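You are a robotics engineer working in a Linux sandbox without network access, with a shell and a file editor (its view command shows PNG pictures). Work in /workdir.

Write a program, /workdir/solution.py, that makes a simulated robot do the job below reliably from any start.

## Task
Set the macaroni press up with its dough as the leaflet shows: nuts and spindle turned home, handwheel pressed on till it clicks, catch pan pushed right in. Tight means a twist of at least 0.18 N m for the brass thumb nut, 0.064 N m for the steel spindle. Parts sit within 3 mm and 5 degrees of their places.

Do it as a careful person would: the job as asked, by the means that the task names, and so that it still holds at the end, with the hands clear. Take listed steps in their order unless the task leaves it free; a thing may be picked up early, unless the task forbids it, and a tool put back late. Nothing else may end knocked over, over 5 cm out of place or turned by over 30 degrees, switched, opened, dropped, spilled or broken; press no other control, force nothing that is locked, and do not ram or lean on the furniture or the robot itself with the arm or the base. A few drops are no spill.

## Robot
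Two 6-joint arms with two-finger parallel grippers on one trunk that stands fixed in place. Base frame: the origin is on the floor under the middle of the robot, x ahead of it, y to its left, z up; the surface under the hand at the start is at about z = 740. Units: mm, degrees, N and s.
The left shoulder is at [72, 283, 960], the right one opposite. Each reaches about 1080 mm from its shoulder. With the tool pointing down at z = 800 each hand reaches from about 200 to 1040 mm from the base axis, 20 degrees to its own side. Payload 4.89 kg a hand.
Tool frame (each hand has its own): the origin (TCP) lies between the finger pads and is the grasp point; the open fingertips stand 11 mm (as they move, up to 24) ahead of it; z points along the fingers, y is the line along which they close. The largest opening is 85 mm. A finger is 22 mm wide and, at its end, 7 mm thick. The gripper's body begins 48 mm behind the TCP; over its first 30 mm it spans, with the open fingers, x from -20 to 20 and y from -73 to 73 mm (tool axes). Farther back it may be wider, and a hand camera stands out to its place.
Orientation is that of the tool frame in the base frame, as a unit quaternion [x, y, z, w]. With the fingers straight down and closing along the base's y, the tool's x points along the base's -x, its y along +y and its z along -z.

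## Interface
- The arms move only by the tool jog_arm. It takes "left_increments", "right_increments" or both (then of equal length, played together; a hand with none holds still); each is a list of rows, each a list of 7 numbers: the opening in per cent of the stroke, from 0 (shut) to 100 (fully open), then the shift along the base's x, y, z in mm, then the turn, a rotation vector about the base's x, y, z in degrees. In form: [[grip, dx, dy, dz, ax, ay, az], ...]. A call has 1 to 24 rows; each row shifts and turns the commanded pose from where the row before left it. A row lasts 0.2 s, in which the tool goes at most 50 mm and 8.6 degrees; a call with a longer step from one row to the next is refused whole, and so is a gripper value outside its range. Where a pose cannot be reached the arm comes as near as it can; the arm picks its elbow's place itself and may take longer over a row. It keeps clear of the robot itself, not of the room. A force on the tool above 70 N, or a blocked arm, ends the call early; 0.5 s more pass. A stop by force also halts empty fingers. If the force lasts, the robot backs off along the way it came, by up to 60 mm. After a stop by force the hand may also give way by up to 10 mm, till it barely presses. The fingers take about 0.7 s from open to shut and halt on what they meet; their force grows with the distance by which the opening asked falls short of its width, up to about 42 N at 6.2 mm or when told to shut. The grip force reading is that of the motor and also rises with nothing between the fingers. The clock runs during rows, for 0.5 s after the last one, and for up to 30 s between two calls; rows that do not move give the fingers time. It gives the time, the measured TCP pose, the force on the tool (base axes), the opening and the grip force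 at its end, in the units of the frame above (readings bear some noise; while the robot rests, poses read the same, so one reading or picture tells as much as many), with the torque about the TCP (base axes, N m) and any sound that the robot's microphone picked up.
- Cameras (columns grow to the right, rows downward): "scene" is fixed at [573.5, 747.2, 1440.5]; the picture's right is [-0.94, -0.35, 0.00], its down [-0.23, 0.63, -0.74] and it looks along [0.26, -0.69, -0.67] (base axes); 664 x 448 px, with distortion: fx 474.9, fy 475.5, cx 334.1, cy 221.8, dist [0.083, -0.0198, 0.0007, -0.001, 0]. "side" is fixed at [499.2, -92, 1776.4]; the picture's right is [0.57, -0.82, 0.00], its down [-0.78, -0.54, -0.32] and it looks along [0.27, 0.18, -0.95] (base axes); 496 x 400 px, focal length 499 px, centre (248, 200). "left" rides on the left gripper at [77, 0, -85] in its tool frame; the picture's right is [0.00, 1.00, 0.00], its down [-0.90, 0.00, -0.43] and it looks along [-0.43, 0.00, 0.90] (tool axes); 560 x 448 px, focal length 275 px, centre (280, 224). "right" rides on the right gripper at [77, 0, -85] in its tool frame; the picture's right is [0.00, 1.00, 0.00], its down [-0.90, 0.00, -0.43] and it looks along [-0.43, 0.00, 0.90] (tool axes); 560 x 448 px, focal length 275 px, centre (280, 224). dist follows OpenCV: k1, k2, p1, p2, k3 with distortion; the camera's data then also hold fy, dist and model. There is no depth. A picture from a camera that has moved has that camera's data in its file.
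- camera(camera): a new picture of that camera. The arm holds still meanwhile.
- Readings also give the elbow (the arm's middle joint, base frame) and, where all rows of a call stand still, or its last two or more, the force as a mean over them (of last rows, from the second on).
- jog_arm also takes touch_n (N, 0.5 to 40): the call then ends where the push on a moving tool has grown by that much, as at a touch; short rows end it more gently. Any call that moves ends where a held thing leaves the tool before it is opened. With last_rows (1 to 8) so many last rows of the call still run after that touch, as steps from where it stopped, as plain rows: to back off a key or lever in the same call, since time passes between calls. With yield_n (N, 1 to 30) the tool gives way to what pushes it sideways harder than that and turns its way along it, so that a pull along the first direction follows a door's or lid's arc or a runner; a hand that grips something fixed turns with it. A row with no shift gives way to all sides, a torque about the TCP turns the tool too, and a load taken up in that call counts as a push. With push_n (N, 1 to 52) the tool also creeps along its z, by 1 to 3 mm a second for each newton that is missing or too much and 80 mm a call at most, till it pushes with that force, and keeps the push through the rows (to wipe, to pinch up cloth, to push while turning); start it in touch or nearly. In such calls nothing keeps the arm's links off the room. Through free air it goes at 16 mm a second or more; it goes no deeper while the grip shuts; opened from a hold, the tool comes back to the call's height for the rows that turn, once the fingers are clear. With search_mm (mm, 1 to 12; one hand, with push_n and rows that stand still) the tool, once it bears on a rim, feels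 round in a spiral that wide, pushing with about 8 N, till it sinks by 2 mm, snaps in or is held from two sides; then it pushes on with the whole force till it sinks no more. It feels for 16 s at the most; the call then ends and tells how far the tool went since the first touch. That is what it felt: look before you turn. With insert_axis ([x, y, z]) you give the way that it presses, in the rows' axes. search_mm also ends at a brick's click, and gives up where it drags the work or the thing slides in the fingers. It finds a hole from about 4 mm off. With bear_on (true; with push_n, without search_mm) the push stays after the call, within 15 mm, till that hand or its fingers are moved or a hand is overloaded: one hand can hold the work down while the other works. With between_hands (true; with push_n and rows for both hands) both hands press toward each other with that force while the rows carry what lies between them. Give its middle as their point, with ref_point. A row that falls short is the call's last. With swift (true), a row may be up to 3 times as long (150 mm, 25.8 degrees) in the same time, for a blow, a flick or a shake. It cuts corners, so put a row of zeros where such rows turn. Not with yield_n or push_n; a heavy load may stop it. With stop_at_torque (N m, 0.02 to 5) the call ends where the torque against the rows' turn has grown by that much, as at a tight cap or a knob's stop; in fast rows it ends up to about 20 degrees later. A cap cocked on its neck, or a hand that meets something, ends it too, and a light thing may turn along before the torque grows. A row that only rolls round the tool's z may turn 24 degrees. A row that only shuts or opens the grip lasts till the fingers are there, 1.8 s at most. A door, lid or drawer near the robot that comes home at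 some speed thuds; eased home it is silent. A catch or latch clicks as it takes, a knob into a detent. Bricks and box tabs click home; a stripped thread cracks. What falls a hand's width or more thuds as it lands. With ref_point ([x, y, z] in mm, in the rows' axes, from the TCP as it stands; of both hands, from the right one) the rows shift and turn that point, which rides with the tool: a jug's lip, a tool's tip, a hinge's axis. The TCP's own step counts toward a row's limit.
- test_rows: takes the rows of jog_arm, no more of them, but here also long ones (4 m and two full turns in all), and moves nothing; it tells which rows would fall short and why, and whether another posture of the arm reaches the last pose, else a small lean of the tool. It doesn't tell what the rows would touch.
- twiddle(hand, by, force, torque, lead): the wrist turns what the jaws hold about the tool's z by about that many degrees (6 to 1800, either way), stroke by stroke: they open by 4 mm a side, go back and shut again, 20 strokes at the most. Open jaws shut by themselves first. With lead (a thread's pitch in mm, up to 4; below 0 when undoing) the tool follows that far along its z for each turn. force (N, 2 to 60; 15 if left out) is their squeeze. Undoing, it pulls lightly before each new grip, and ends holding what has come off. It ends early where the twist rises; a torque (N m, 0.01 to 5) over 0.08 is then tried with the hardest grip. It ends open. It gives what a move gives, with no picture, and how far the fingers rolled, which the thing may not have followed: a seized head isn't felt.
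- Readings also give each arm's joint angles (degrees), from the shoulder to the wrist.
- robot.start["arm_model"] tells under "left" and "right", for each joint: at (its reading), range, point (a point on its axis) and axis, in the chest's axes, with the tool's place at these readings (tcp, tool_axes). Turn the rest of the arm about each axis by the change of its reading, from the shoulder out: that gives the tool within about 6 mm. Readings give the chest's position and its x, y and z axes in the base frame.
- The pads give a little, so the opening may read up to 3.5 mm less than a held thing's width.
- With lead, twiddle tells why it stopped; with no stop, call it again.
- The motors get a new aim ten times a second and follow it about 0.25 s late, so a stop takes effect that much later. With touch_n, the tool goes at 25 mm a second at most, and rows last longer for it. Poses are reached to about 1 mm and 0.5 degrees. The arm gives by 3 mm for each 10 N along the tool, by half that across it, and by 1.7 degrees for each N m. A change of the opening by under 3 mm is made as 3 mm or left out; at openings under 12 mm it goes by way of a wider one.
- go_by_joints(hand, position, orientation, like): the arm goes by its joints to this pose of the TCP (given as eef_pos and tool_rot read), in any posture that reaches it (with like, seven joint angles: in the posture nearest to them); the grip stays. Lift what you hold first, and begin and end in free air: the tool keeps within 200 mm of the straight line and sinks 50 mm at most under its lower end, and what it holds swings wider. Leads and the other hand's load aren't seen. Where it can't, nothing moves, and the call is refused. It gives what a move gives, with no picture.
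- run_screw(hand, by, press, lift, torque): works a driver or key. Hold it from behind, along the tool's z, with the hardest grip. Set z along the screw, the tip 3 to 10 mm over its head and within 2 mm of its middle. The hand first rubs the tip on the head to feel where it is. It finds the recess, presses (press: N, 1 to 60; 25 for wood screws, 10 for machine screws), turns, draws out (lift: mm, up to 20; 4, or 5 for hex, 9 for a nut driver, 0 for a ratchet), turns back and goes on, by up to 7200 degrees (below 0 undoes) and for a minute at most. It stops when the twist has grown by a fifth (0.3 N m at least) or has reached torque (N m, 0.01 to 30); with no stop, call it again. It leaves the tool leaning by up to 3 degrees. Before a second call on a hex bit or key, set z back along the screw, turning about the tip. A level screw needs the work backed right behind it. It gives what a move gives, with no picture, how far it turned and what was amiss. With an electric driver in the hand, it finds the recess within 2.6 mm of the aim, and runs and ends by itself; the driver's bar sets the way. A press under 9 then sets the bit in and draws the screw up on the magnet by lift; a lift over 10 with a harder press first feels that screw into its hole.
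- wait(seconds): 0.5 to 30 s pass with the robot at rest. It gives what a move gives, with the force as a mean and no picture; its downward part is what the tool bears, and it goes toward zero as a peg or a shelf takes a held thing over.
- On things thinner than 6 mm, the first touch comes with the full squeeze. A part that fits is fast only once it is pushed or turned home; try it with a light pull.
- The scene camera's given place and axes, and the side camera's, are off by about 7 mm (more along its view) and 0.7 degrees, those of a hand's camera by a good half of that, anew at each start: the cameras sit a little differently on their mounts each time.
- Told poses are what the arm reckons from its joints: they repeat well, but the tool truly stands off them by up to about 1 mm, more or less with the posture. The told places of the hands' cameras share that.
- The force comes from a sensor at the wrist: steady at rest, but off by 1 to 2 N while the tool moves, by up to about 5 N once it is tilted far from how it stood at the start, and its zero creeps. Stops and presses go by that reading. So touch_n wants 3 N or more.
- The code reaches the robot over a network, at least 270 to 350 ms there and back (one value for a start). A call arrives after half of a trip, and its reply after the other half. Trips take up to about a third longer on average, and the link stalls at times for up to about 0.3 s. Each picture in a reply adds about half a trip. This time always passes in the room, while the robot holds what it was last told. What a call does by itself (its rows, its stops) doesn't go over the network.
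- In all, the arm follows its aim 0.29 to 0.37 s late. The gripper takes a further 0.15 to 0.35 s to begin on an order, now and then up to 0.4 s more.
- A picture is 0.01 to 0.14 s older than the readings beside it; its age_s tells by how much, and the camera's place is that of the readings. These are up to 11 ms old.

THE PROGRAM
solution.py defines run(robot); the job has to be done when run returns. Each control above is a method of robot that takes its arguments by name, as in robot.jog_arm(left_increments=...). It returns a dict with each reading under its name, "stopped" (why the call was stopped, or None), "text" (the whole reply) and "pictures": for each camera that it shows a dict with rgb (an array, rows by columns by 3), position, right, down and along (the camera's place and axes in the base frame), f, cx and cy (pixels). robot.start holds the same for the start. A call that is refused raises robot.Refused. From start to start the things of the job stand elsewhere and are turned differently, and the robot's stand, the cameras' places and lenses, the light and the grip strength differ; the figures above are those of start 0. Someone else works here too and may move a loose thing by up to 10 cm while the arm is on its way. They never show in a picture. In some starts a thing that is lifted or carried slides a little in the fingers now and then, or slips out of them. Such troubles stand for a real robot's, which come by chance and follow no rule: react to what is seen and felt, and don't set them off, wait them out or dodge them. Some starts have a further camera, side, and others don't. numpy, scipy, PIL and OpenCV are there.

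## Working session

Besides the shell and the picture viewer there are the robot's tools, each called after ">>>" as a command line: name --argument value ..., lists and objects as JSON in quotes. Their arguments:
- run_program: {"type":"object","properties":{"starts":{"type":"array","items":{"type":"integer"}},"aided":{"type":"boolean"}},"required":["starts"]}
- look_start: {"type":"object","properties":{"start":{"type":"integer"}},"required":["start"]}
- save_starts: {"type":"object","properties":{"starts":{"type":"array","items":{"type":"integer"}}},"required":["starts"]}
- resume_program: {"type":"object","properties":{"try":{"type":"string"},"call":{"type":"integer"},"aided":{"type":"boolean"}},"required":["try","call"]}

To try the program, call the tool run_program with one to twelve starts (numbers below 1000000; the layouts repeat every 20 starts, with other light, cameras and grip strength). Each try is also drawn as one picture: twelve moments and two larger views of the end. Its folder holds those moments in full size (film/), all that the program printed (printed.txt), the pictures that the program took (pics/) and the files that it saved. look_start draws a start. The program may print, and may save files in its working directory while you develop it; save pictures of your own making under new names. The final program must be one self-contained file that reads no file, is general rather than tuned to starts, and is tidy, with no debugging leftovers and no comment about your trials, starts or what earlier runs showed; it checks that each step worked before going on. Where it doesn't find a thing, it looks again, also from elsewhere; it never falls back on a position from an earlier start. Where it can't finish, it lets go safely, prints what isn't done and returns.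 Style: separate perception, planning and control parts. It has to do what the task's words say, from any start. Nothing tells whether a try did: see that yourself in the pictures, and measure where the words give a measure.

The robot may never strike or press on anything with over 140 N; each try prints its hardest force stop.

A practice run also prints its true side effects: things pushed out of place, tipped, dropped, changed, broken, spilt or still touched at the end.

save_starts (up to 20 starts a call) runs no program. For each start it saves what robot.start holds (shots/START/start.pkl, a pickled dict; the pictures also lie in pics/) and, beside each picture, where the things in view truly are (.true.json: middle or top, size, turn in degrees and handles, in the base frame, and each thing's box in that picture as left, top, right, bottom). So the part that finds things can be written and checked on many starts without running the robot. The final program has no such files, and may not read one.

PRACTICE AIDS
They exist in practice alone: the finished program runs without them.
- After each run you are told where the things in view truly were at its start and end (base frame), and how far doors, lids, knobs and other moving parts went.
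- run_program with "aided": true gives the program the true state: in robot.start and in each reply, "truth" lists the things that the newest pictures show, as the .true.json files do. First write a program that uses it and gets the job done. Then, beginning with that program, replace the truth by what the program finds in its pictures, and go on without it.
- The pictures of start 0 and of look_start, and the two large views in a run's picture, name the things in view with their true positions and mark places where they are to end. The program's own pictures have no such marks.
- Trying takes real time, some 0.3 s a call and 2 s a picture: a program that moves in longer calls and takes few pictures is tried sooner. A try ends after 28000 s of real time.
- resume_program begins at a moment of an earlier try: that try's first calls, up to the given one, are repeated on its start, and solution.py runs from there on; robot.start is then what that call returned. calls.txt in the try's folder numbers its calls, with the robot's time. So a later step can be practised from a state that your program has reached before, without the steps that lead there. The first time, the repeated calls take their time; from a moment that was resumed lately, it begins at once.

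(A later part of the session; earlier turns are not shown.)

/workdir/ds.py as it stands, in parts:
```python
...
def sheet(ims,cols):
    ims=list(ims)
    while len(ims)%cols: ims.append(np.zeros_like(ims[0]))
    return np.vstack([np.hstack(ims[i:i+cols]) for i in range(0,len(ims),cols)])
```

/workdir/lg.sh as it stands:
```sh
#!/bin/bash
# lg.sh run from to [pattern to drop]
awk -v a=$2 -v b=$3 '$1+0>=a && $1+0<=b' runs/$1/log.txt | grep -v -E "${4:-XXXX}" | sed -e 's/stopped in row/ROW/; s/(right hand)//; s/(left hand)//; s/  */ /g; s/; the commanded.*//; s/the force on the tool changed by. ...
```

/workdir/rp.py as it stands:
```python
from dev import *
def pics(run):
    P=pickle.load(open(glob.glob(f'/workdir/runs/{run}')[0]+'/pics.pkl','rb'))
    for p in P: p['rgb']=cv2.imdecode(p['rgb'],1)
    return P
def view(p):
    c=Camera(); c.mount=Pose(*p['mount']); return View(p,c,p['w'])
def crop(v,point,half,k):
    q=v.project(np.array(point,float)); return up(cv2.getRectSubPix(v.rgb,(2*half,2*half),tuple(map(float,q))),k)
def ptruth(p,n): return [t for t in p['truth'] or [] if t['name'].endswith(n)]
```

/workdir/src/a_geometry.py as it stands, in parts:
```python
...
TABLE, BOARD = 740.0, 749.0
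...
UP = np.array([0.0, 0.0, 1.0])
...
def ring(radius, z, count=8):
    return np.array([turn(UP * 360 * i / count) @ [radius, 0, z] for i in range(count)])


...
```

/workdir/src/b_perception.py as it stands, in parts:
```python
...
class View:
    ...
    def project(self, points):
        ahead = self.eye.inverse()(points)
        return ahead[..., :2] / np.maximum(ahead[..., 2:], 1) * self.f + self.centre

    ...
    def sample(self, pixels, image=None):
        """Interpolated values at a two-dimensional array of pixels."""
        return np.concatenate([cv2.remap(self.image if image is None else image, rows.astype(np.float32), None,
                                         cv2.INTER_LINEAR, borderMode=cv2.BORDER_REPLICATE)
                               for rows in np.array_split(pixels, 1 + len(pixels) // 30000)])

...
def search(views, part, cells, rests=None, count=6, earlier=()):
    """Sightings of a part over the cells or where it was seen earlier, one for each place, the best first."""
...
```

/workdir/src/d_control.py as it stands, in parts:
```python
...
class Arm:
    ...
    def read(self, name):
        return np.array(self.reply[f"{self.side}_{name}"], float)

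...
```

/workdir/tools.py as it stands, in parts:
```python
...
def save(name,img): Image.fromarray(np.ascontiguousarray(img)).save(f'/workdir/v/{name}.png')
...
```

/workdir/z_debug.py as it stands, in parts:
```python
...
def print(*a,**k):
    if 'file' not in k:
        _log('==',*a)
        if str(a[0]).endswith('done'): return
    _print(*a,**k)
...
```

>>> run_program --starts '[140,142,145,146,151,154]' --aided true

```text
start 140: the program ran to its end; ended at 2182 s after 552 calls; force stops 0; side effects: none; picture: runs/028_start140/film.png
truly, at the start (base frame, mm): red press stand middle [702.0, 12.0, 837.0], turned -82.0 degrees; brass macaroni die middle [622.0, 345.0, 757.0], turned 104.0 degrees; steel barrel middle [848.0, 215.0, 786.0], turned -46.0 degrees; pasta dough middle [698.0, 353.0, 776.0], turned -169.0 degrees; white plunger middle [612.0, 240.0, 761.0], turned 141.0 degrees; red press bridge middle [640.0, -209.0, 756.0], turned -88.0 degrees; steel catch pan middle [797.0, 312.0, 759.0], turned -90.0 degrees; brass thumb nut middle [729.0, -139.0, 757.0], turned -78.0 degrees; brass thumb nut middle [739.0, -234.0, 757.0], turned -106.0 degrees; steel spindle middle [811.0, -260.0, 792.0], turned -88.0 degrees; black handwheel middle [863.0, -163.0, 757.0], turned 84.0 degrees; fittings board middle [730.0, -207.0, 759.0], turned -88.0 degrees; dough board middle [740.0, 260.0, 744.0], turned -90.0 degrees; red napkin middle [719.0, -508.0, 758.0], its own corners [[714.0, -593.0, 741.0], [633.0, -475.0, 741.0], [662.0, -463.0, 741.0], [819.0, -475.0, 741.0]], 29% lying open; blue t-shirt middle [747.0, 605.0, 784.0], its own corners (two of the hem, then the upper outer ends) [[859.0, 608.0, 743.0], [745.0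, 605.0, 741.0], [847.0, 676.0, 741.0], [823.0, 545.0, 741.0]], the middle of its top edge [624.0, 636.0, 743.0], 12% lying open; press leaflet middle [1016.0, 235.0, 873.0], turned -88.0 degrees
truly, at the end (base frame, mm): red press stand middle [702.0, 12.0, 837.0], turned -82.0 degrees; brass macaroni die middle [622.0, 345.0, 757.0], turned 104.0 degrees; steel barrel middle [848.0, 215.0, 786.0], turned -46.0 degrees; pasta dough middle [698.0, 353.0, 776.0], turned -169.0 degrees; white plunger middle [612.0, 240.0, 761.0], turned 141.0 degrees; red press bridge middle [640.0, -209.0, 756.0], turned -89.0 degrees; steel catch pan middle [797.0, 312.0, 759.0], turned -90.0 degrees; brass thumb nut middle [729.0, -139.0, 757.0], turned -78.0 degrees; brass thumb nut middle [738.0, -235.0, 757.0], turned -107.0 degrees; steel spindle middle [795.0, -247.0, 784.0], turned -103.0 degrees; black handwheel middle [868.0, -148.0, 753.0], turned 87.0 degrees; red napkin middle [720.0, -515.0, 755.0], its own corners [[718.0, -610.0, 741.0], [619.0, -469.0, 741.0], [655.0, -461.0, 746.0], [837.0, -514.0, 741.0]], 35% lying open; blue t-shirt middle [747.0, 605.0, 784.0], its own corners (two of the hem, then the upper outer ends) [[859.0, 608.0, 743.0], [745.0, 605.0, 741.0], [847.0, 676.0, 741.0], [823.0, 545.0, 741.0]], the middle of its top edge [624.0, 636.0, 743.0], 12% lying open
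spindle: stopped in row 4 (right hand): the arm was blocked; the commanded pose is now the measured one
spindle: stopped in row 4 (right hand): the arm was blocked (forearm on something outside); the commanded pose is now the measured one
spindle: stopped in row 4 (right hand): the arm was blocked (forearm on something outside); the commanded pose is now the measured one
spindle: its holder is not to be seen
spindle: its holder is not to be seen
spindle: its holder is not to be seen
spindle: it is not where it was
spindle: it is not where it was
spindle: it is not where it was
spindle: it is not where it was
spindle: the fingers missed it
spindle: it is not where it was
spindle: it is not where it was
spindle: it is not where it was
spindle: the fingers missed it
spindle: the fingers missed it
spindle: stopped in row 7 (right hand): the arm was blocked (forearm on something outside); the commanded pose is now the measured one
spindle: stopped in row 9 (right hand): the arm was blocked (forearm on something outside); the commanded pose is now the measured one
TEST: spindle: given up
RESULT spindle 1 FAILED

start 142: the program ran to its end; ended at 2140 s after 818 calls; force stops 0; side effects: none; picture: runs/028_start142/film.png
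truly, at the start (base frame, mm): red press stand middle [683.0, -131.0, 837.0], turned -164.0 degrees; brass macaroni die middle [592.0, 73.0, 757.0], turned -154.0 degrees; steel barrel middle [791.0, 34.0, 786.0], turned -137.0 degrees; pasta dough middle [649.0, 177.0, 776.0], turned -48.0 degrees; white plunger middle [701.0, 64.0, 763.0], turned -86.0 degrees; red press bridge middle [580.0, -352.0, 756.0], turned 87.0 degrees; steel catch pan middle [764.0, 200.0, 759.0], turned -101.0 degrees; brass thumb nut middle [677.0, -273.0, 757.0], turned -127.0 degrees; brass thumb nut middle [667.0, -424.0, 757.0], turned 137.0 degrees; steel spindle middle [759.0, -413.0, 792.0], turned -89.0 degrees; black handwheel middle [777.0, -342.0, 762.0], turned 97.0 degrees; fittings board middle [677.0, -360.0, 759.0], turned -89.0 degrees; dough board middle [696.0, 108.0, 744.0], turned -86.0 degrees; blue t-shirt middle [697.0, 455.0, 784.0], its own corners (two of the hem, then the upper outer ends) [[809.0, 458.0, 743.0], [695.0, 455.0, 741.0], [797.0, 526.0, 741.0], [773.0, 395.0, 741.0]], the middle of its top edge [574.0, 486.0, 743.0], 12% lying open; red napkin middle [669.0, -658.0, 758.0], its own corners [[664.0, -743.0, 741.0], [583.0, -625.0, 741.0], [612.0, -613.0, 741.0], [769.0, -625.0, 741.0]], 29% lying open
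truly, at the end (base frame, mm): red press stand middle [683.0, -131.0, 837.0], turned -164.0 degrees; brass macaroni die middle [592.0, 73.0, 757.0], turned -154.0 degrees; steel barrel middle [791.0, 34.0, 786.0], turned -137.0 degrees; pasta dough middle [649.0, 177.0, 776.0], turned -48.0 degrees; white plunger middle [701.0, 64.0, 763.0], turned -86.0 degrees; red press bridge middle [580.0, -352.0, 756.0], turned 87.0 degrees; steel catch pan middle [764.0, 200.0, 759.0], turned -101.0 degrees; brass thumb nut middle [677.0, -273.0, 757.0], turned -127.0 degrees; brass thumb nut middle [667.0, -424.0, 757.0], turned 137.0 degrees; steel spindle middle [747.0, -422.0, 785.0], turned -58.0 degrees; black handwheel middle [831.0, -342.0, 753.0], turned 78.0 degrees; blue t-shirt middle [697.0, 455.0, 784.0], its own corners (two of the hem, then the upper outer ends) [[809.0, 458.0, 743.0], [695.0, 455.0, 741.0], [797.0, 526.0, 741.0], [773.0, 395.0, 741.0]], the middle of its top edge [574.0, 486.0, 743.0], 12% lying open; fittings board middle [678.0, -360.0, 759.0], turned -89.0 degrees; red napkin middle [669.0, -658.0, 758.0], its own corners [[664.0, -743.0, 741.0], [583.0, -625.0, 741.0], [612.0, -613.0, 741.0], [769.0, -625.0, 741.0]], 29% lying open
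spindle: the fingers met something
spindle: the fingers met something
spindle: stopped in row 1 (right hand): the held thing left the tool; the commanded pose is now the measured one
spindle: its holder is not to be seen
spindle: its holder is not to be seen
spindle: its holder is not to be seen
spindle: its holder is not to be seen
spindle: its holder is not to be seen
spindle: its holder is not to be seen
spindle: its holder is not to be seen
spindle: its holder is not to be seen
spindle: its holder is not to be seen
spindle: its holder is not to be seen
spindle: its holder is not to be seen
spindle: its holder is not to be seen
spindle: its holder is not to be seen
spindle: its holder is not to be seen
spindle: its holder is not to be seen
spindle: its holder is not to be seen
spindle: its holder is not to be seen
spindle: its holder is not to be seen
spindle: its holder is not to be seen
spindle: its holder is not to be seen
spindle: its holder is not to be seen
spindle: its holder is not to be seen
spindle: its holder is not to be seen
spindle: its holder is not to be seen
spindle: its holder is not to be seen
spindle: its holder is not to be seen
spindle: its holder is not to be seen
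spindle: its holder is not to be seen
spindle: its holder is not to be seen
spindle: its holder is not to be seen
spindle: its holder is not to be seen
spindle: its holder is not to be seen
spindle: its holder is not to be seen
TEST: spindle: given up
RESULT spindle 2 FAILED

start 145: the program ran to its end; ended at 2039 s after 536 calls; force stops 0; side effects: none; picture: runs/028_start145/film.png
truly, at the start (base frame, mm): red press stand middle [678.0, 22.0, 837.0], turned 173.0 degrees; brass macaroni die middle [510.0, 188.0, 755.0], turned -119.0 degrees; steel barrel middle [744.0, 217.0, 786.0], turned 134.0 degrees; pasta dough middle [541.0, 414.0, 764.0], turned 2.0 degrees; white plunger middle [638.0, 214.0, 763.0], turned -90.0 degrees; red press bridge middle [536.0, -168.0, 756.0], turned -79.0 degrees; steel catch pan middle [673.0, 363.0, 757.0], turned -103.0 degrees; brass thumb nut middle [631.0, -141.0, 757.0], turned -176.0 degrees; brass thumb nut middle [599.0, -296.0, 757.0], turned -27.0 degrees; steel spindle middle [718.0, -279.0, 792.0], turned -94.0 degrees; black handwheel middle [763.0, -171.0, 762.0], turned -63.0 degrees; dough board middle [636.0, 259.0, 744.0], turned -90.0 degrees; fittings board middle [641.0, -219.0, 759.0], turned -94.0 degrees; press leaflet middle [919.0, 244.0, 873.0], turned -87.0 degrees; blue t-shirt middle [648.0, 604.0, 784.0], its own corners (two of the hem, then the upper outer ends) [[759.0, 608.0, 743.0], [645.0, 605.0, 741.0], [748.0, 675.0, 741.0], [723.0, 545.0, 741.0]], the middle of its top edge [525.0, 636.0, 743.0], 12% lying open; red napkin middle [619.0, -509.0, 758.0], its own corners [[614.0, -594.0, 741.0], [532.0, -475.0, 741.0], [562.0, -463.0, 741.0], [718.0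, -476.0, 741.0]], 29% lying open
truly, at the end (base frame, mm): red press stand middle [678.0, 22.0, 837.0], turned 173.0 degrees; brass macaroni die middle [510.0, 188.0, 755.0], turned -119.0 degrees; steel barrel middle [744.0, 217.0, 786.0], turned 134.0 degrees; pasta dough middle [541.0, 414.0, 764.0], turned 2.0 degrees; white plunger middle [638.0, 214.0, 763.0], turned -90.0 degrees; red press bridge middle [536.0, -168.0, 756.0], turned -79.0 degrees; steel catch pan middle [673.0, 363.0, 757.0], turned -103.0 degrees; brass thumb nut middle [631.0, -141.0, 757.0], turned -176.0 degrees; brass thumb nut middle [599.0, -296.0, 757.0], turned -27.0 degrees; steel spindle middle [706.0, -289.0, 785.0], turned -41.0 degrees; black handwheel middle [763.0, -171.0, 762.0], turned -63.0 degrees; red napkin middle [610.0, -516.0, 755.0], its own corners [[609.0, -594.0, 741.0], [525.0, -479.0, 741.0], [549.0, -460.0, 745.0], [729.0, -496.0, 741.0]], 29% lying open; blue t-shirt middle [648.0, 604.0, 784.0], its own corners (two of the hem, then the upper outer ends) [[759.0, 608.0, 743.0], [645.0, 605.0, 741.0], [748.0, 675.0, 741.0], [723.0, 545.0, 741.0]], the middle of its top edge [525.0, 636.0, 743.0], 12% lying open; dough board middle [636.0, 259.0, 744.0], turned -90.0 degrees; fittings board middle [641.0, -219.0, 759.0], turned -94.0 degrees
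spindle: its holder is not to be seen
spindle: its holder is not to be seen
spindle: its holder is not to be seen
spindle: its holder is not to be seen
spindle: its holder is not to be seen
spindle: its holder is not to be seen
spindle: it was moved
spindle: the fingers missed it
spindle: it is not where it was
spindle: stopped in row 9 (right hand): the arm was blocked (forearm on something outside); the commanded pose is now the measured one
spindle: it is not where it was
spindle: stopped in row 2 (right hand): the arm was blocked (forearm on something outside); the commanded pose is now the measured one
spindle: the fingers missed it
spindle: it is not where it was
spindle: it is not where it was
spindle: it is not where it was
spindle: it is not where it was
spindle: it is not where it was
TEST: spindle: given up
RESULT spindle 1 FAILED

start 146: the program ran to its end; ended at 2419 s after 714 calls; force stops 0; side effects: none; picture: runs/028_start146/film.png
truly, at the start (base frame, mm): red press stand middle [638.0, -129.0, 837.0], turned 177.0 degrees; brass macaroni die middle [521.0, 73.0, 757.0], turned 28.0 degrees; steel barrel middle [756.0, 32.0, 784.0], turned 26.0 degrees; pasta dough middle [522.0, 266.0, 764.0], turned -154.0 degrees; white plunger middle [636.0, 35.0, 763.0], turned -75.0 degrees; red press bridge middle [548.0, -369.0, 756.0], turned -82.0 degrees; steel catch pan middle [744.0, 207.0, 759.0], turned 3.0 degrees; brass thumb nut middle [631.0, -276.0, 757.0], turned -16.0 degrees; brass thumb nut middle [627.0, -399.0, 757.0], turned -82.0 degrees; steel spindle middle [723.0, -401.0, 792.0], turned -82.0 degrees; black handwheel middle [736.0, -326.0, 762.0], turned 145.0 degrees; fittings board middle [637.0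, -357.0, 759.0], turned -82.0 degrees; dough board middle [640.0, 110.0, 744.0], turned -90.0 degrees; blue t-shirt middle [647.0, 455.0, 784.0], its own corners (two of the hem, then the upper outer ends) [[759.0, 458.0, 743.0], [645.0, 455.0, 741.0], [747.0, 526.0, 741.0], [723.0, 395.0, 741.0]], the middle of its top edge [524.0, 486.0, 743.0], 12% lying open; press leaflet middle [916.0, 84.0, 873.0], turned -89.0 degrees
truly, at the end (base frame, mm): red press stand middle [638.0, -129.0, 837.0], turned 177.0 degrees; brass macaroni die middle [521.0, 73.0, 757.0], turned 28.0 degrees; steel barrel middle [756.0, 32.0, 784.0], turned 26.0 degrees; pasta dough middle [522.0, 266.0, 764.0], turned -154.0 degrees; white plunger middle [636.0, 35.0, 763.0], turned -75.0 degrees; red press bridge middle [549.0, -371.0, 756.0], turned -85.0 degrees; steel catch pan middle [744.0, 207.0, 759.0], turned 3.0 degrees; brass thumb nut middle [635.0, -281.0, 757.0], turned -18.0 degrees; brass thumb nut middle [627.0, -404.0, 757.0], turned -84.0 degrees; steel spindle middle [712.0, -400.0, 785.0], turned -137.0 degrees; black handwheel middle [778.0, -363.0, 758.0], turned -140.0 degrees; blue t-shirt middle [647.0, 455.0, 784.0], its own corners (two of the hem, then the upper outer ends) [[759.0, 458.0, 743.0], [645.0, 455.0, 741.0], [747.0, 526.0, 741.0], [723.0, 395.0, 741.0]], the middle of its top edge [524.0, 486.0, 743.0], 12% lying open; fittings board middle [638.0, -362.0, 759.0], turned -85.0 degrees; red napkin middle [601.0, -682.0, 754.0], its own corners [[619.0, -753.0, 741.0], [495.0, -632.0, 741.0], [538.0, -615.0, 742.0], [734.0, -690.0, 741.0]], 35% lying open
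spindle: its holder is not to be seen
spindle: its holder is not to be seen
spindle: its holder is not to be seen
spindle: the fingers met something
spindle: its holder is not to be seen
spindle: its holder is not to be seen
spindle: its holder is not to be seen
spindle: its holder is not to be seen
spindle: its holder is not to be seen
spindle: its holder is not to be seen
spindle: the fingers missed it
spindle: it was moved
spindle: the fingers missed it
spindle: the fingers missed it
spindle: the fingers missed it
spindle: it was moved
spindle: it is not where it was
spindle: it is not where it was
spindle: it is not where it was
spindle: it is not where it was
spindle: it is not where it was
spindle: it is not where it was
TEST: spindle: given up
RESULT spindle 3 FAILED

start 151: the program ran to its end; ended at 2126 s after 690 calls; force stops 0; side effects: none; picture: runs/028_start151/film.png
truly, at the start (base frame, mm): red press stand middle [681.0, -29.0, 837.0], turned 168.0 degrees; brass macaroni die middle [587.0, 138.0, 757.0], turned 140.0 degrees; steel barrel middle [775.0, 165.0, 786.0], turned -90.0 degrees; pasta dough middle [599.0, 366.0, 764.0], turned 5.0 degrees; white plunger middle [693.0, 142.0, 763.0], turned -143.0 degrees; red press bridge middle [598.0, -253.0, 756.0], turned -93.0 degrees; steel catch pan middle [747.0, 262.0, 759.0], turned -90.0 degrees; brass thumb nut middle [718.0, -205.0, 757.0], turned 70.0 degrees; brass thumb nut middle [685.0, -362.0, 750.0], turned -115.0 degrees; steel spindle middle [764.0, -317.0, 792.0], turned -93.0 degrees; black handwheel middle [808.0, -228.0, 762.0], turned 166.0 degrees; dough board middle [690.0, 210.0, 744.0], turned -90.0 degrees; fittings board middle [688.0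, -257.0, 759.0], turned -93.0 degrees; press leaflet middle [951.0, 131.0, 873.0], turned -88.0 degrees; blue t-shirt middle [698.0, 554.0, 784.0], its own corners (two of the hem, then the upper outer ends) [[809.0, 558.0, 743.0], [695.0, 555.0, 741.0], [798.0, 625.0, 741.0], [773.0, 495.0, 741.0]], the middle of its top edge [575.0, 586.0, 743.0], 12% lying open; red napkin middle [669.0, -559.0, 758.0], its own corners [[664.0, -644.0, 741.0], [582.0, -525.0, 741.0], [612.0, -513.0, 741.0], [768.0, -526.0, 741.0]], 29% lying open
truly, at the end (base frame, mm): red press stand middle [681.0, -29.0, 837.0], turned 168.0 degrees; brass macaroni die middle [587.0, 138.0, 757.0], turned 140.0 degrees; steel barrel middle [775.0, 165.0, 786.0], turned -90.0 degrees; pasta dough middle [599.0, 366.0, 764.0], turned 5.0 degrees; white plunger middle [693.0, 142.0, 763.0], turned -143.0 degrees; red press bridge middle [598.0, -253.0, 756.0], turned -93.0 degrees; steel catch pan middle [748.0, 262.0, 759.0], turned -90.0 degrees; brass thumb nut middle [718.0, -205.0, 757.0], turned 70.0 degrees; brass thumb nut middle [685.0, -362.0, 750.0], turned -120.0 degrees; steel spindle middle [749.0, -274.0, 758.0], turned -21.0 degrees; black handwheel middle [845.0, -222.0, 758.0], turned -157.0 degrees; blue t-shirt middle [698.0, 554.0, 784.0], its own corners (two of the hem, then the upper outer ends) [[809.0, 558.0, 743.0], [695.0, 555.0, 741.0], [798.0, 625.0, 741.0], [773.0, 495.0, 741.0]], the middle of its top edge [575.0, 586.0, 743.0], 12% lying open; red napkin middle [669.0, -558.0, 757.0], its own corners [[660.0, -649.0, 741.0], [579.0, -526.0, 741.0], [609.0, -513.0, 743.0], [772.0, -528.0, 741.0]], 30% lying open; fittings board middle [688.0, -257.0, 759.0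], turned -93.0 degrees; dough board middle [690.0, 210.0, 744.0], turned -90.0 degrees
spindle: stopped in row 5 (right hand): the arm was blocked (forearm on something outside); the commanded pose is now the measured one
spindle: it slipped out
spindle: stopped in row 24 (right hand): the arm was blocked; the commanded pose is now the measured one
spindle: stopped in row 3 (right hand): the arm was blocked (forearm on something outside); the commanded pose is now the measured one
spindle: stopped in row 3 (right hand): the arm was blocked (forearm on something outside); the commanded pose is now the measured one
spindle: the fingers missed it
spindle: there is no room to take it
spindle: it is not where it was
spindle: it is not where it was
spindle: it is not where it was
spindle: the fingers missed it
spindle: it is not where it was
spindle: it is not where it was
spindle: it does not go into its holder

start 154: the program ran to its end; ended at 1605 s after 444 calls; force stops 0; side effects: none; picture: runs/028_start154/film.png
truly, at the start (base frame, mm): red press stand middle [644.0, 62.0, 837.0], turned -22.0 degrees; brass macaroni die middle [599.0, 246.0, 757.0], turned 163.0 degrees; steel barrel middle [802.0, 242.0, 786.0], turned -128.0 degrees; pasta dough middle [539.0, 453.0, 764.0], turned -146.0 degrees; white plunger middle [661.0, 368.0, 763.0], turned 60.0 degrees; red press bridge middle [600.0, -160.0, 756.0], turned -90.0 degrees; steel catch pan middle [782.0, 374.0, 759.0], turned -55.0 degrees; brass thumb nut middle [707.0, -97.0, 757.0], turned -120.0 degrees; brass thumb nut middle [616.0, -289.0, 748.0], turned -48.0 degrees; steel spindle middle [770.0, -215.0, 792.0], turned -90.0 degrees; black handwheel middle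 [801.0, -140.0, 762.0], turned -79.0 degrees; dough board middle [690.0, 310.0, 744.0], turned -90.0 degrees; fittings board middle [690.0, -160.0, 759.0], turned -90.0 degrees; press leaflet middle [957.0, 276.0, 873.0], turned -90.0 degrees; blue t-shirt middle [698.0, 654.0, 784.0], its own corners (two of the hem, then the upper outer ends) [[809.0, 658.0, 743.0], [695.0, 655.0, 741.0], [798.0, 725.0, 741.0], [773.0, 595.0, 741.0]], the middle of its top edge [575.0, 686.0, 743.0], 12% lying open
truly, at the end (base frame, mm): red press stand middle [644.0, 62.0, 837.0], turned -22.0 degrees; brass macaroni die middle [599.0, 246.0, 757.0], turned 163.0 degrees; steel barrel middle [802.0, 242.0, 786.0], turned -128.0 degrees; pasta dough middle [539.0, 453.0, 764.0], turned -146.0 degrees; white plunger middle [661.0, 368.0, 763.0], turned 60.0 degrees; red press bridge middle [600.0, -160.0, 756.0], turned -90.0 degrees; steel catch pan middle [782.0, 374.0, 759.0], turned -55.0 degrees; brass thumb nut middle [707.0, -97.0, 757.0], turned -120.0 degrees; brass thumb nut middle [616.0, -289.0, 748.0], turned -48.0 degrees; steel spindle middle [755.0, -225.0, 784.0], turned -95.0 degrees; black handwheel middle [801.0, -140.0, 762.0], turned -79.0 degrees; red napkin middle [669.0, -460.0, 757.0], its own corners [[658.0, -551.0, 741.0], [580.0, -426.0, 741.0], [610.0, -413.0, 741.0], [771.0, -427.0, 741.0]], 30% lying open; dough board middle [690.0, 310.0, 744.0], turned -90.0 degrees; blue t-shirt middle [698.0, 654.0, 784.0], its own corners (two of the hem, then the upper outer ends) [[809.0, 658.0, 743.0], [695.0, 655.0, 741.0], [798.0, 725.0, 741.0], [773.0, 595.0, 741.0]], the middle of its top edge [575.0, 686.0, 743.0], 12% lying open
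spindle: the fingers missed it
spindle: the fingers met something
spindle: the fingers met something
spindle: its holder is not to be seen
spindle: its holder is not to be seen
spindle: its holder is not to be seen
spindle: it is not where it was
spindle: it is not where it was
spindle: it was moved
spindle: it was moved
spindle: there is no room to take it
spindle: stopped in row 12 (right hand): the arm was blocked (forearm on something outside); the commanded pose is now the measured one
spindle: stopped in row 16 (right hand): the arm was blocked; the commanded pose is now the measured one
spindle: it was moved
spindle: the fingers missed it
spindle: the fingers missed it
TEST: spindle: given up
RESULT spindle 1 FAILED
```

```bash
cd /workdir; W=150 ./lg.sh 028_start145 85 330 "jog .*n[12] |look #" | head -90
```

```text
 87.8 jog r n14 p[ 720.1 -280. 908.4] roll40 w85.2/85 ff0.1 F[-0.3 -1.2 -0.1] Mz0.0 
 87.8 recognise spindle [13, 14] 0.65 ev119 t0 [ 718.3 -279.5 792.5] [(718, -279, 792, -94, 0)]
 87.8 grasp 0.00 grip (0, 0, 68) lean 0 spare 20 [ 718.3 -279.5 832.2] y176 t180.0
 95.4 jog r n11 p[ 718. -280.2 882. ] roll5 w41.1/41 ff0.0 F[ 0.4 -0.7 0.3] Mz0.02 
 99.7 jog r n13 {'touch_n': 5.0} p[ 718. -278.3 832.9] roll5 w41.1/41 ff0.0 F[ 0.1 -0.4 0. ] Mz0.03 
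 105.7 jog r n8 p[ 717.8 -278.8 877.6] roll5 w20.7/0 ff44.8 F[ 0.2 -0.7 -1.1] Mz-0.01 
 105.7 == spindle: done
 105.7 RESULT spindle 0 37s [(717, -279, 837, -94, 1)]
 108.3 jog r n5 p[ 718. -278.7 916.1] roll5 w20.7/0 ff45.1 F[-0.2 -0.6 -1.8] Mz-0.01 
 110.2 jog r n4 p[ 717.9 -278.6 916.5] roll6 w20.7/0 ff45.1 F[ 0.3 -1. -1.1] Mz0.02 
 111.8 DROP spindle [ 717.9 -278.7 916.4] y176 t174.1
 121.3 jog r n8 {'touch_n': 12} p[ 716.3 -276.2 945.9] roll7 w40.8/40 ff0.1 F[-0.3 -0.8 -0.4] Mz0.02 
 125.9 jog r n11 p[ 718. -278.6 908.3] roll41 w85.2/85 ff0.1 F[-0.6 -1.2 0. ] Mz0.03 
 130.4 jog r n14 p[ 718.1 -278.5 908.5] roll-39 w85.2/85 ff0.1 F[ 0.8 -1.1 -0.5] Mz0.01 
 130.4 recognise spindle [17, 18] 0.69 ev147 t79 [ 672.5 -292.5 758.3] [(671, -294, 758, 34, 82)]
 137.4 jog r n5 p[ 672.3 -292.8 908.6] roll-40 w85.2/85 ff0.0 F[-0.2 -0.5 0.2] Mz0.0 
 141.8 jog r n14 p[ 672.1 -292.8 908.4] roll39 w85.2/85 ff0.0 F[-0.3 -0.2 -0.1] Mz0.0 
 141.8 recognise spindle [19, 20] 0.69 ev147 t82 [ 673. -293.1 759. ] [(671, -294, 758, 34, 82)]
 150.7 jog r n15 p[ 698.8 -261.6 908.6] roll132 w85.2/85 ff0.2 F[-0.7 -1. -0.5] Mz-0.01 
 160.7 jog r n37 p[ 698.4 -324.1 908.3] roll-134 w85.2/85 ff0.0 F[-0.2 -0.3 -0.3] Mz0.0 
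 160.7 recognise spindle [19, 20, 21, 22] 0.72 ev308 t83 [ 672.5 -293.5 760.2] [(671, -294, 758, 34, 82)]
 160.7 grasp 1.06 grip (0, 0, 68) lean 45 spare 20 [ 659.5 -260.4 777.6] y-69 t141.9
 175.6 jog r n20 p[ 648.3 -231.7 816.7] roll-92 w41.1/41 ff0.1 F[-0.6 0.2 0.1] Mz0.06 
 179.8 jog r n13 {'touch_n': 5.0} p[ 658.5 -260.3 777.6] roll-96 w41.1/41 ff0.0 F[-0.3 -0.6 -0.5] Mz0.07 
 185.8 jog r n8 p[ 658.3 -260.7 823.1] roll-96 w20.7/0 ff44.7 F[-0.1 -0.2 -1.8] Mz0.02 
 190.8 jog r n20 p[ 718.4 -279.3 919.7] roll-39 w20.7/0 ff45.0 F[-0.2 -0.7 -1.3] Mz0.01 
 195.4 jog r n14 p[ 718.5 -279.3 919.5] roll40 w20.7/0 ff45.4 F[-1.1 -0.9 -1. ] Mz0.0 
 195.4 recognise holder [24, 25] None []
 198.4 jog r n7 p[ 718.5 -279.4 1000.8] roll40 w20.7/0 ff44.5 F[ 0. -1.3 -1.4] Mz-0.02 
 202.9 jog r n14 p[ 718.6 -279.2 999.9] roll-40 w20.7/0 ff44.6 F[-0.2 -0.7 -1. ] Mz0.0 
 202.9 recognise holder [26, 27] None []
 202.9 == spindle: its holder is not to be seen
 208.7 jog r n11 {'touch_n': 12} p[ 718.6 -279.2 1039.2] roll-39 w20.7/0 ff45.2 F[-0.6 -0.7 -1.1] Mz-0.01 
 213.3 jog r n10 p[ 718.4 -280.1 920.2] roll-39 w20.7/0 ff45.0 F[-0.8 -1.1 -0.2] Mz0.01 
 217.9 jog r n14 p[ 718. -279. 919.9] roll40 w20.7/0 ff44.8 F[-0.6 -0.2 -1.4] Mz0.01 
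 217.9 recognise holder [28, 29] None []
 220.9 jog r n7 p[ 718.5 -279.9 999.5] roll40 w20.7/0 ff44.7 F[-0.6 -0.5 -1.1] Mz-0.02 
 225.3 jog r n14 p[ 718.6 -279.8 999.8] roll-39 w20.7/0 ff44.5 F[-0.3 -1. -1.3] Mz0.0 
 225.3 recognise holder [30, 31] None []
 225.3 == spindle: its holder is not to be seen
 231.2 jog r n11 {'touch_n': 12} p[ 718.7 -279.7 1039.7] roll-39 w20.7/0 ff44.3 F[-0.4 -0.7 -1.9] Mz0.0 
 235.7 jog r n10 p[ 718.1 -279.5 920.5] roll-40 w20.7/0 ff44.8 F[-0.4 -1.2 -0.9] Mz0.02 
 240.1 jog r n14 p[ 718.3 -279.3 920. ] roll41 w20.7/0 ff45.4 F[-0.2 -0.6 -1.2] Mz0.01 
 240.1 recognise holder [32, 33] None []
 243.2 jog r n7 p[ 718.5 -279.2 1000.1] roll41 w20.7/0 ff44.4 F[ 0. -0.8 -1.4] Mz0.0 
 247.6 jog r n14 p[ 718.2 -279.4 999.4] roll-39 w20.7/0 ff45.3 F[ 0.2 -0.4 -1.3] Mz0.01 
 247.6 recognise holder [34, 35] None []
 247.6 == spindle: its holder is not to be seen
 261.2 jog r n65 {'touch_n': 3} p[ 718.6 -279.6 827.1] roll-39 w20.7/0 ff45.3 F[-0.5 -0.8 0.3] Mz0.02 ROW 22 : TOUCH
 265.5 jog r n8 {'touch_n': 12} p[ 718.4 -279.6 857.1] roll-39 w32.8/33 ff0.1 F[ 0. -0.4 -0.5] Mz0.0 
 269.2 jog r n6 p[ 718.4 -279.5 908.3] roll-40 w85.2/85 ff0.1 F[ 0.4 -0.3 -0.6] Mz0.0 
 273.6 jog r n14 p[ 718.4 -279.5 908.5] roll41 w85.2/85 ff0.1 F[-0.3 -1.1 -0.2] Mz0.0 
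 273.6 recognise spindle [36, 37] 0.68 ev137 t81 [ 705.9 -284.5 787. ] [(705, -284, 785, -40, 78)]
 282.1 jog r n15 p[ 744.5 -249.5 908.7] roll133 w85.2/85 ff0.1 F[ 0.2 -1. 0. ] Mz0.01 
 292.1 jog r n37 p[ 744.5 -309.2 908.1] roll-132 w85.2/85 ff0.1 F[-0.1 -0.3 0.1] Mz0.0 
 292.1 recognise spindle [36, 37, 38, 39] 0.72 ev314 t78 [ 706.1 -284.5 786.4] [(705, -284, 785, -40, 78)]
 292.1 grasp 1.03 grip (0, 0, 68) lean 45 spare 20 [ 731.6 -260.5 808.3] y-138 t146.8
 307.6 jog r n24 p[ 751.8 -241. 850.6] roll-28 w43.2/43 ff0.0 F[ 0. -1.2 -0.9] Mz-0.09 
 311.9 jog r n13 {'touch_n': 5.0} p[ 732.4 -259.9 807.2] roll-29 w43.2/43 ff0.0 F[ 0.6 -1.2 -0.8] Mz-0.12 
 317.8 jog r n8 p[ 732.3 -260. 852.2] roll-29 w23.6/0 ff45.2 F[ 0.1 -1.1 -2.5] Mz-0.12 
 321.5 jog r n13 p[ 717.7 -279.4 920.2] roll-39 w23.6/0 ff44.7 F[ 0. -0.2 -1.6] Mz0.0 
 325.9 jog r n14 p[ 719.1 -279.5 920. ] roll40 w23.6/0 ff44.5 F[ 0.6 -1.1 -1.7] Mz0.01 
 325.9 recognise holder [41, 42] None []
 329.0 jog r n7 p[ 718.6 -279.4 999.4] roll40 w23.6/0 ff44.4 F[-0.3 -0.8 -1.1] Mz-0.01 
```

```bash
cd /workdir && cat > t56.py <<'EOF'
from rp import *
import re
H=[]; ims=[]
for d in sorted(glob.glob('runs/028*')):
    P=pics(d.split('/')[1]); L=open(d+'/log.txt').read()
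    hp=np.array(re.search(r'recognise spindle \[13, 14\] \S+ \S+ t0 \[(.*?)\]',L)[1].split(),float); hp[2]=BOARD
    idx=[eval(m) for m in re.findall(r'recognise holder (\[.*?\])',L)]
    print(d,len(idx),re.findall(r'recognise holder \[.*?\] (\d.*?)\[',L)[:4])
    for i in idx[:2]+idx[6:8]:
        H.append((d[-3:],i,[P[k] for k in i],hp))
    for i in idx[:1]:
      for k in i:
        v=view(P[k]); ims.append(crop(v,hp+UP*30,75,2))
        for pts in ring(2,28,4),ring(12,30): print('  ',v.sample(v.project(hp+pts)[None],v._tones)[0].mean(0),end='')
        print()
pickle.dump(H,open('/tmp/hold.pkl','wb'))
save('sp',sheet(ims,6))
EOF
python t56.py; grep -h -B3 "forearm on" runs/028*/log.txt | grep -E "grasp|blocked" | grep -v "==" | sed 's/the commanded.*//; s/  */ /g' | cut -c1-170
```

```text
runs/028_start140 9 ['0.78 ev87 t0 ', '0.76 ev84 t0 ', '0.79 ev89 t0 ']
   [-1.87  0.33  0.46]   [-0.12  0.14  0.36]
   [-1.82  0.35  0.47]   [-0.06  0.13  0.34]
runs/028_start142 67 ['0.76 ev84 t0 ']
   [-1.53  0.35  0.5 ]   [-0.09  0.14  0.36]
   [-1.9   0.42  0.5 ]   [-0.08  0.15  0.37]
runs/028_start145 12 []
   [ 0.   -0.05 -0.11]   [-0.21  0.07  0.14]
   [-0.36  0.06 -0.03]   [-0.27  0.09  0.15]
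runs/028_start146 21 ['0.56 ev43 t0 ', '0.72 ev75 t0 ']
   [-0.45  0.01 -0.04]   [-0.23  0.03  0.04]
   [-0.28 -0.04 -0.11]   [-0.17  0.04  0.04]
runs/028_start151 8 ['0.77 ev86 t0 ', '0.79 ev91 t0 ', '0.79 ev89 t0 ', '0.79 ev90 t0 ']
   [-1.32  0.3   0.48]   [-0.12  0.15  0.38]
   [-1.9   0.38  0.46]   [-0.09  0.15  0.38]
runs/028_start154 6 []
   [-0.52  0.06  0.02]   [-0.27  0.07  0.11]
   [-0.41  0.03 -0.05]   [-0.4   0.09  0.12]
 229.7 jog r n39 p[ 810.8 -263.6 1061.9] roll6 w23.5/0 ff41.8 F[-0.2 0.6 -0.2] Mz-0.1 stopped in row 4 (right hand): the arm was blocked (forearm on something outside); 
 255.0 jog r n39 p[ 810.4 -263.3 1062.1] roll6 w23.5/0 ff41.4 F[ 0.3 0.5 -0.3] Mz-0.04 stopped in row 4 (right hand): the arm was blocked (forearm on something outside); 
2121.9 jog r n37 p[ 778.7 -524.4 1055.3] roll-101 w85.3/85 ff0.1 F[-0.2 0.1 0.6] Mz0.0 stopped in row 7 (right hand): the arm was blocked (forearm on something outside); 
2153.6 jog r n37 p[ 770.7 -527.1 1052.5] roll-120 w85.3/85 ff0.2 F[0.4 0.5 0.4] Mz0.01 stopped in row 9 (right hand): the arm was blocked (forearm on something outside); 
 737.6 jog r n37 p[ 641.7 -538.5 1053.6] roll-125 w85.2/85 ff0.1 F[-0.4 -1.1 -0.5] Mz0.01 stopped in row 9 (right hand): the arm was blocked (forearm on something outside
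 945.8 grasp 4.29 grip (0, 0, 68) lean -90 spare 20 [ 638.3 -532.2 778.2] y-33 t150.0
 978.3 jog r n20 p[ 632.3 -539.2 1055.1] roll-155 w43.5/43 ff0.1 F[-0.1 -1.8 -0.8] Mz0.0 stopped in row 2 (right hand): the arm was blocked (forearm on something outside)
 242.8 jog r n20 {'touch_n': 3} p[ 744.6 -329.2 868. ] roll167 w21.3/0 ff35.9 F[ 1.1 -0.7 -2.9] Mz0.08 stopped in row 8 (right hand): the arm was blocked (forearm on some
 251.8 jog r n5 p[ 743.8 -327.4 861.3] roll168 w21.3/0 ff35.5 F[ 0.8 -1.3 -2.9] Mz0.15 stopped in row 5 (right hand): the arm was blocked (forearm on something outside); 
 308.9 jog r n20 {'touch_n': 3} p[ 744.4 -328.3 867.9] roll166 w21.3/0 ff35.7 F[ 0.6 -1.1 -3.3] Mz0.12 stopped in row 8 (right hand): the arm was blocked (forearm on some
 434.2 jog r n39 p[ 762.8 -324.1 1062.9] roll3 w23.5/0 ff35.6 F[ 0.2 -4. -1.2] Mz-0.08 stopped in row 3 (right hand): the arm was blocked (forearm on something outside); 
 459.1 jog r n39 p[ 762.2 -322.7 1061.8] roll3 w23.5/0 ff36.4 F[ 0.1 -3.5 -1.2] Mz-0.07 stopped in row 3 (right hand): the arm was blocked (forearm on something outside);
1055.2 jog r n37 p[ 689.8 -470.7 1054.2] roll-138 w85.1/85 ff0.0 F[ 0.4 -0.5 0.4] Mz-0.01 stopped in row 12 (right hand): the arm was blocked (forearm on something outsid
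```

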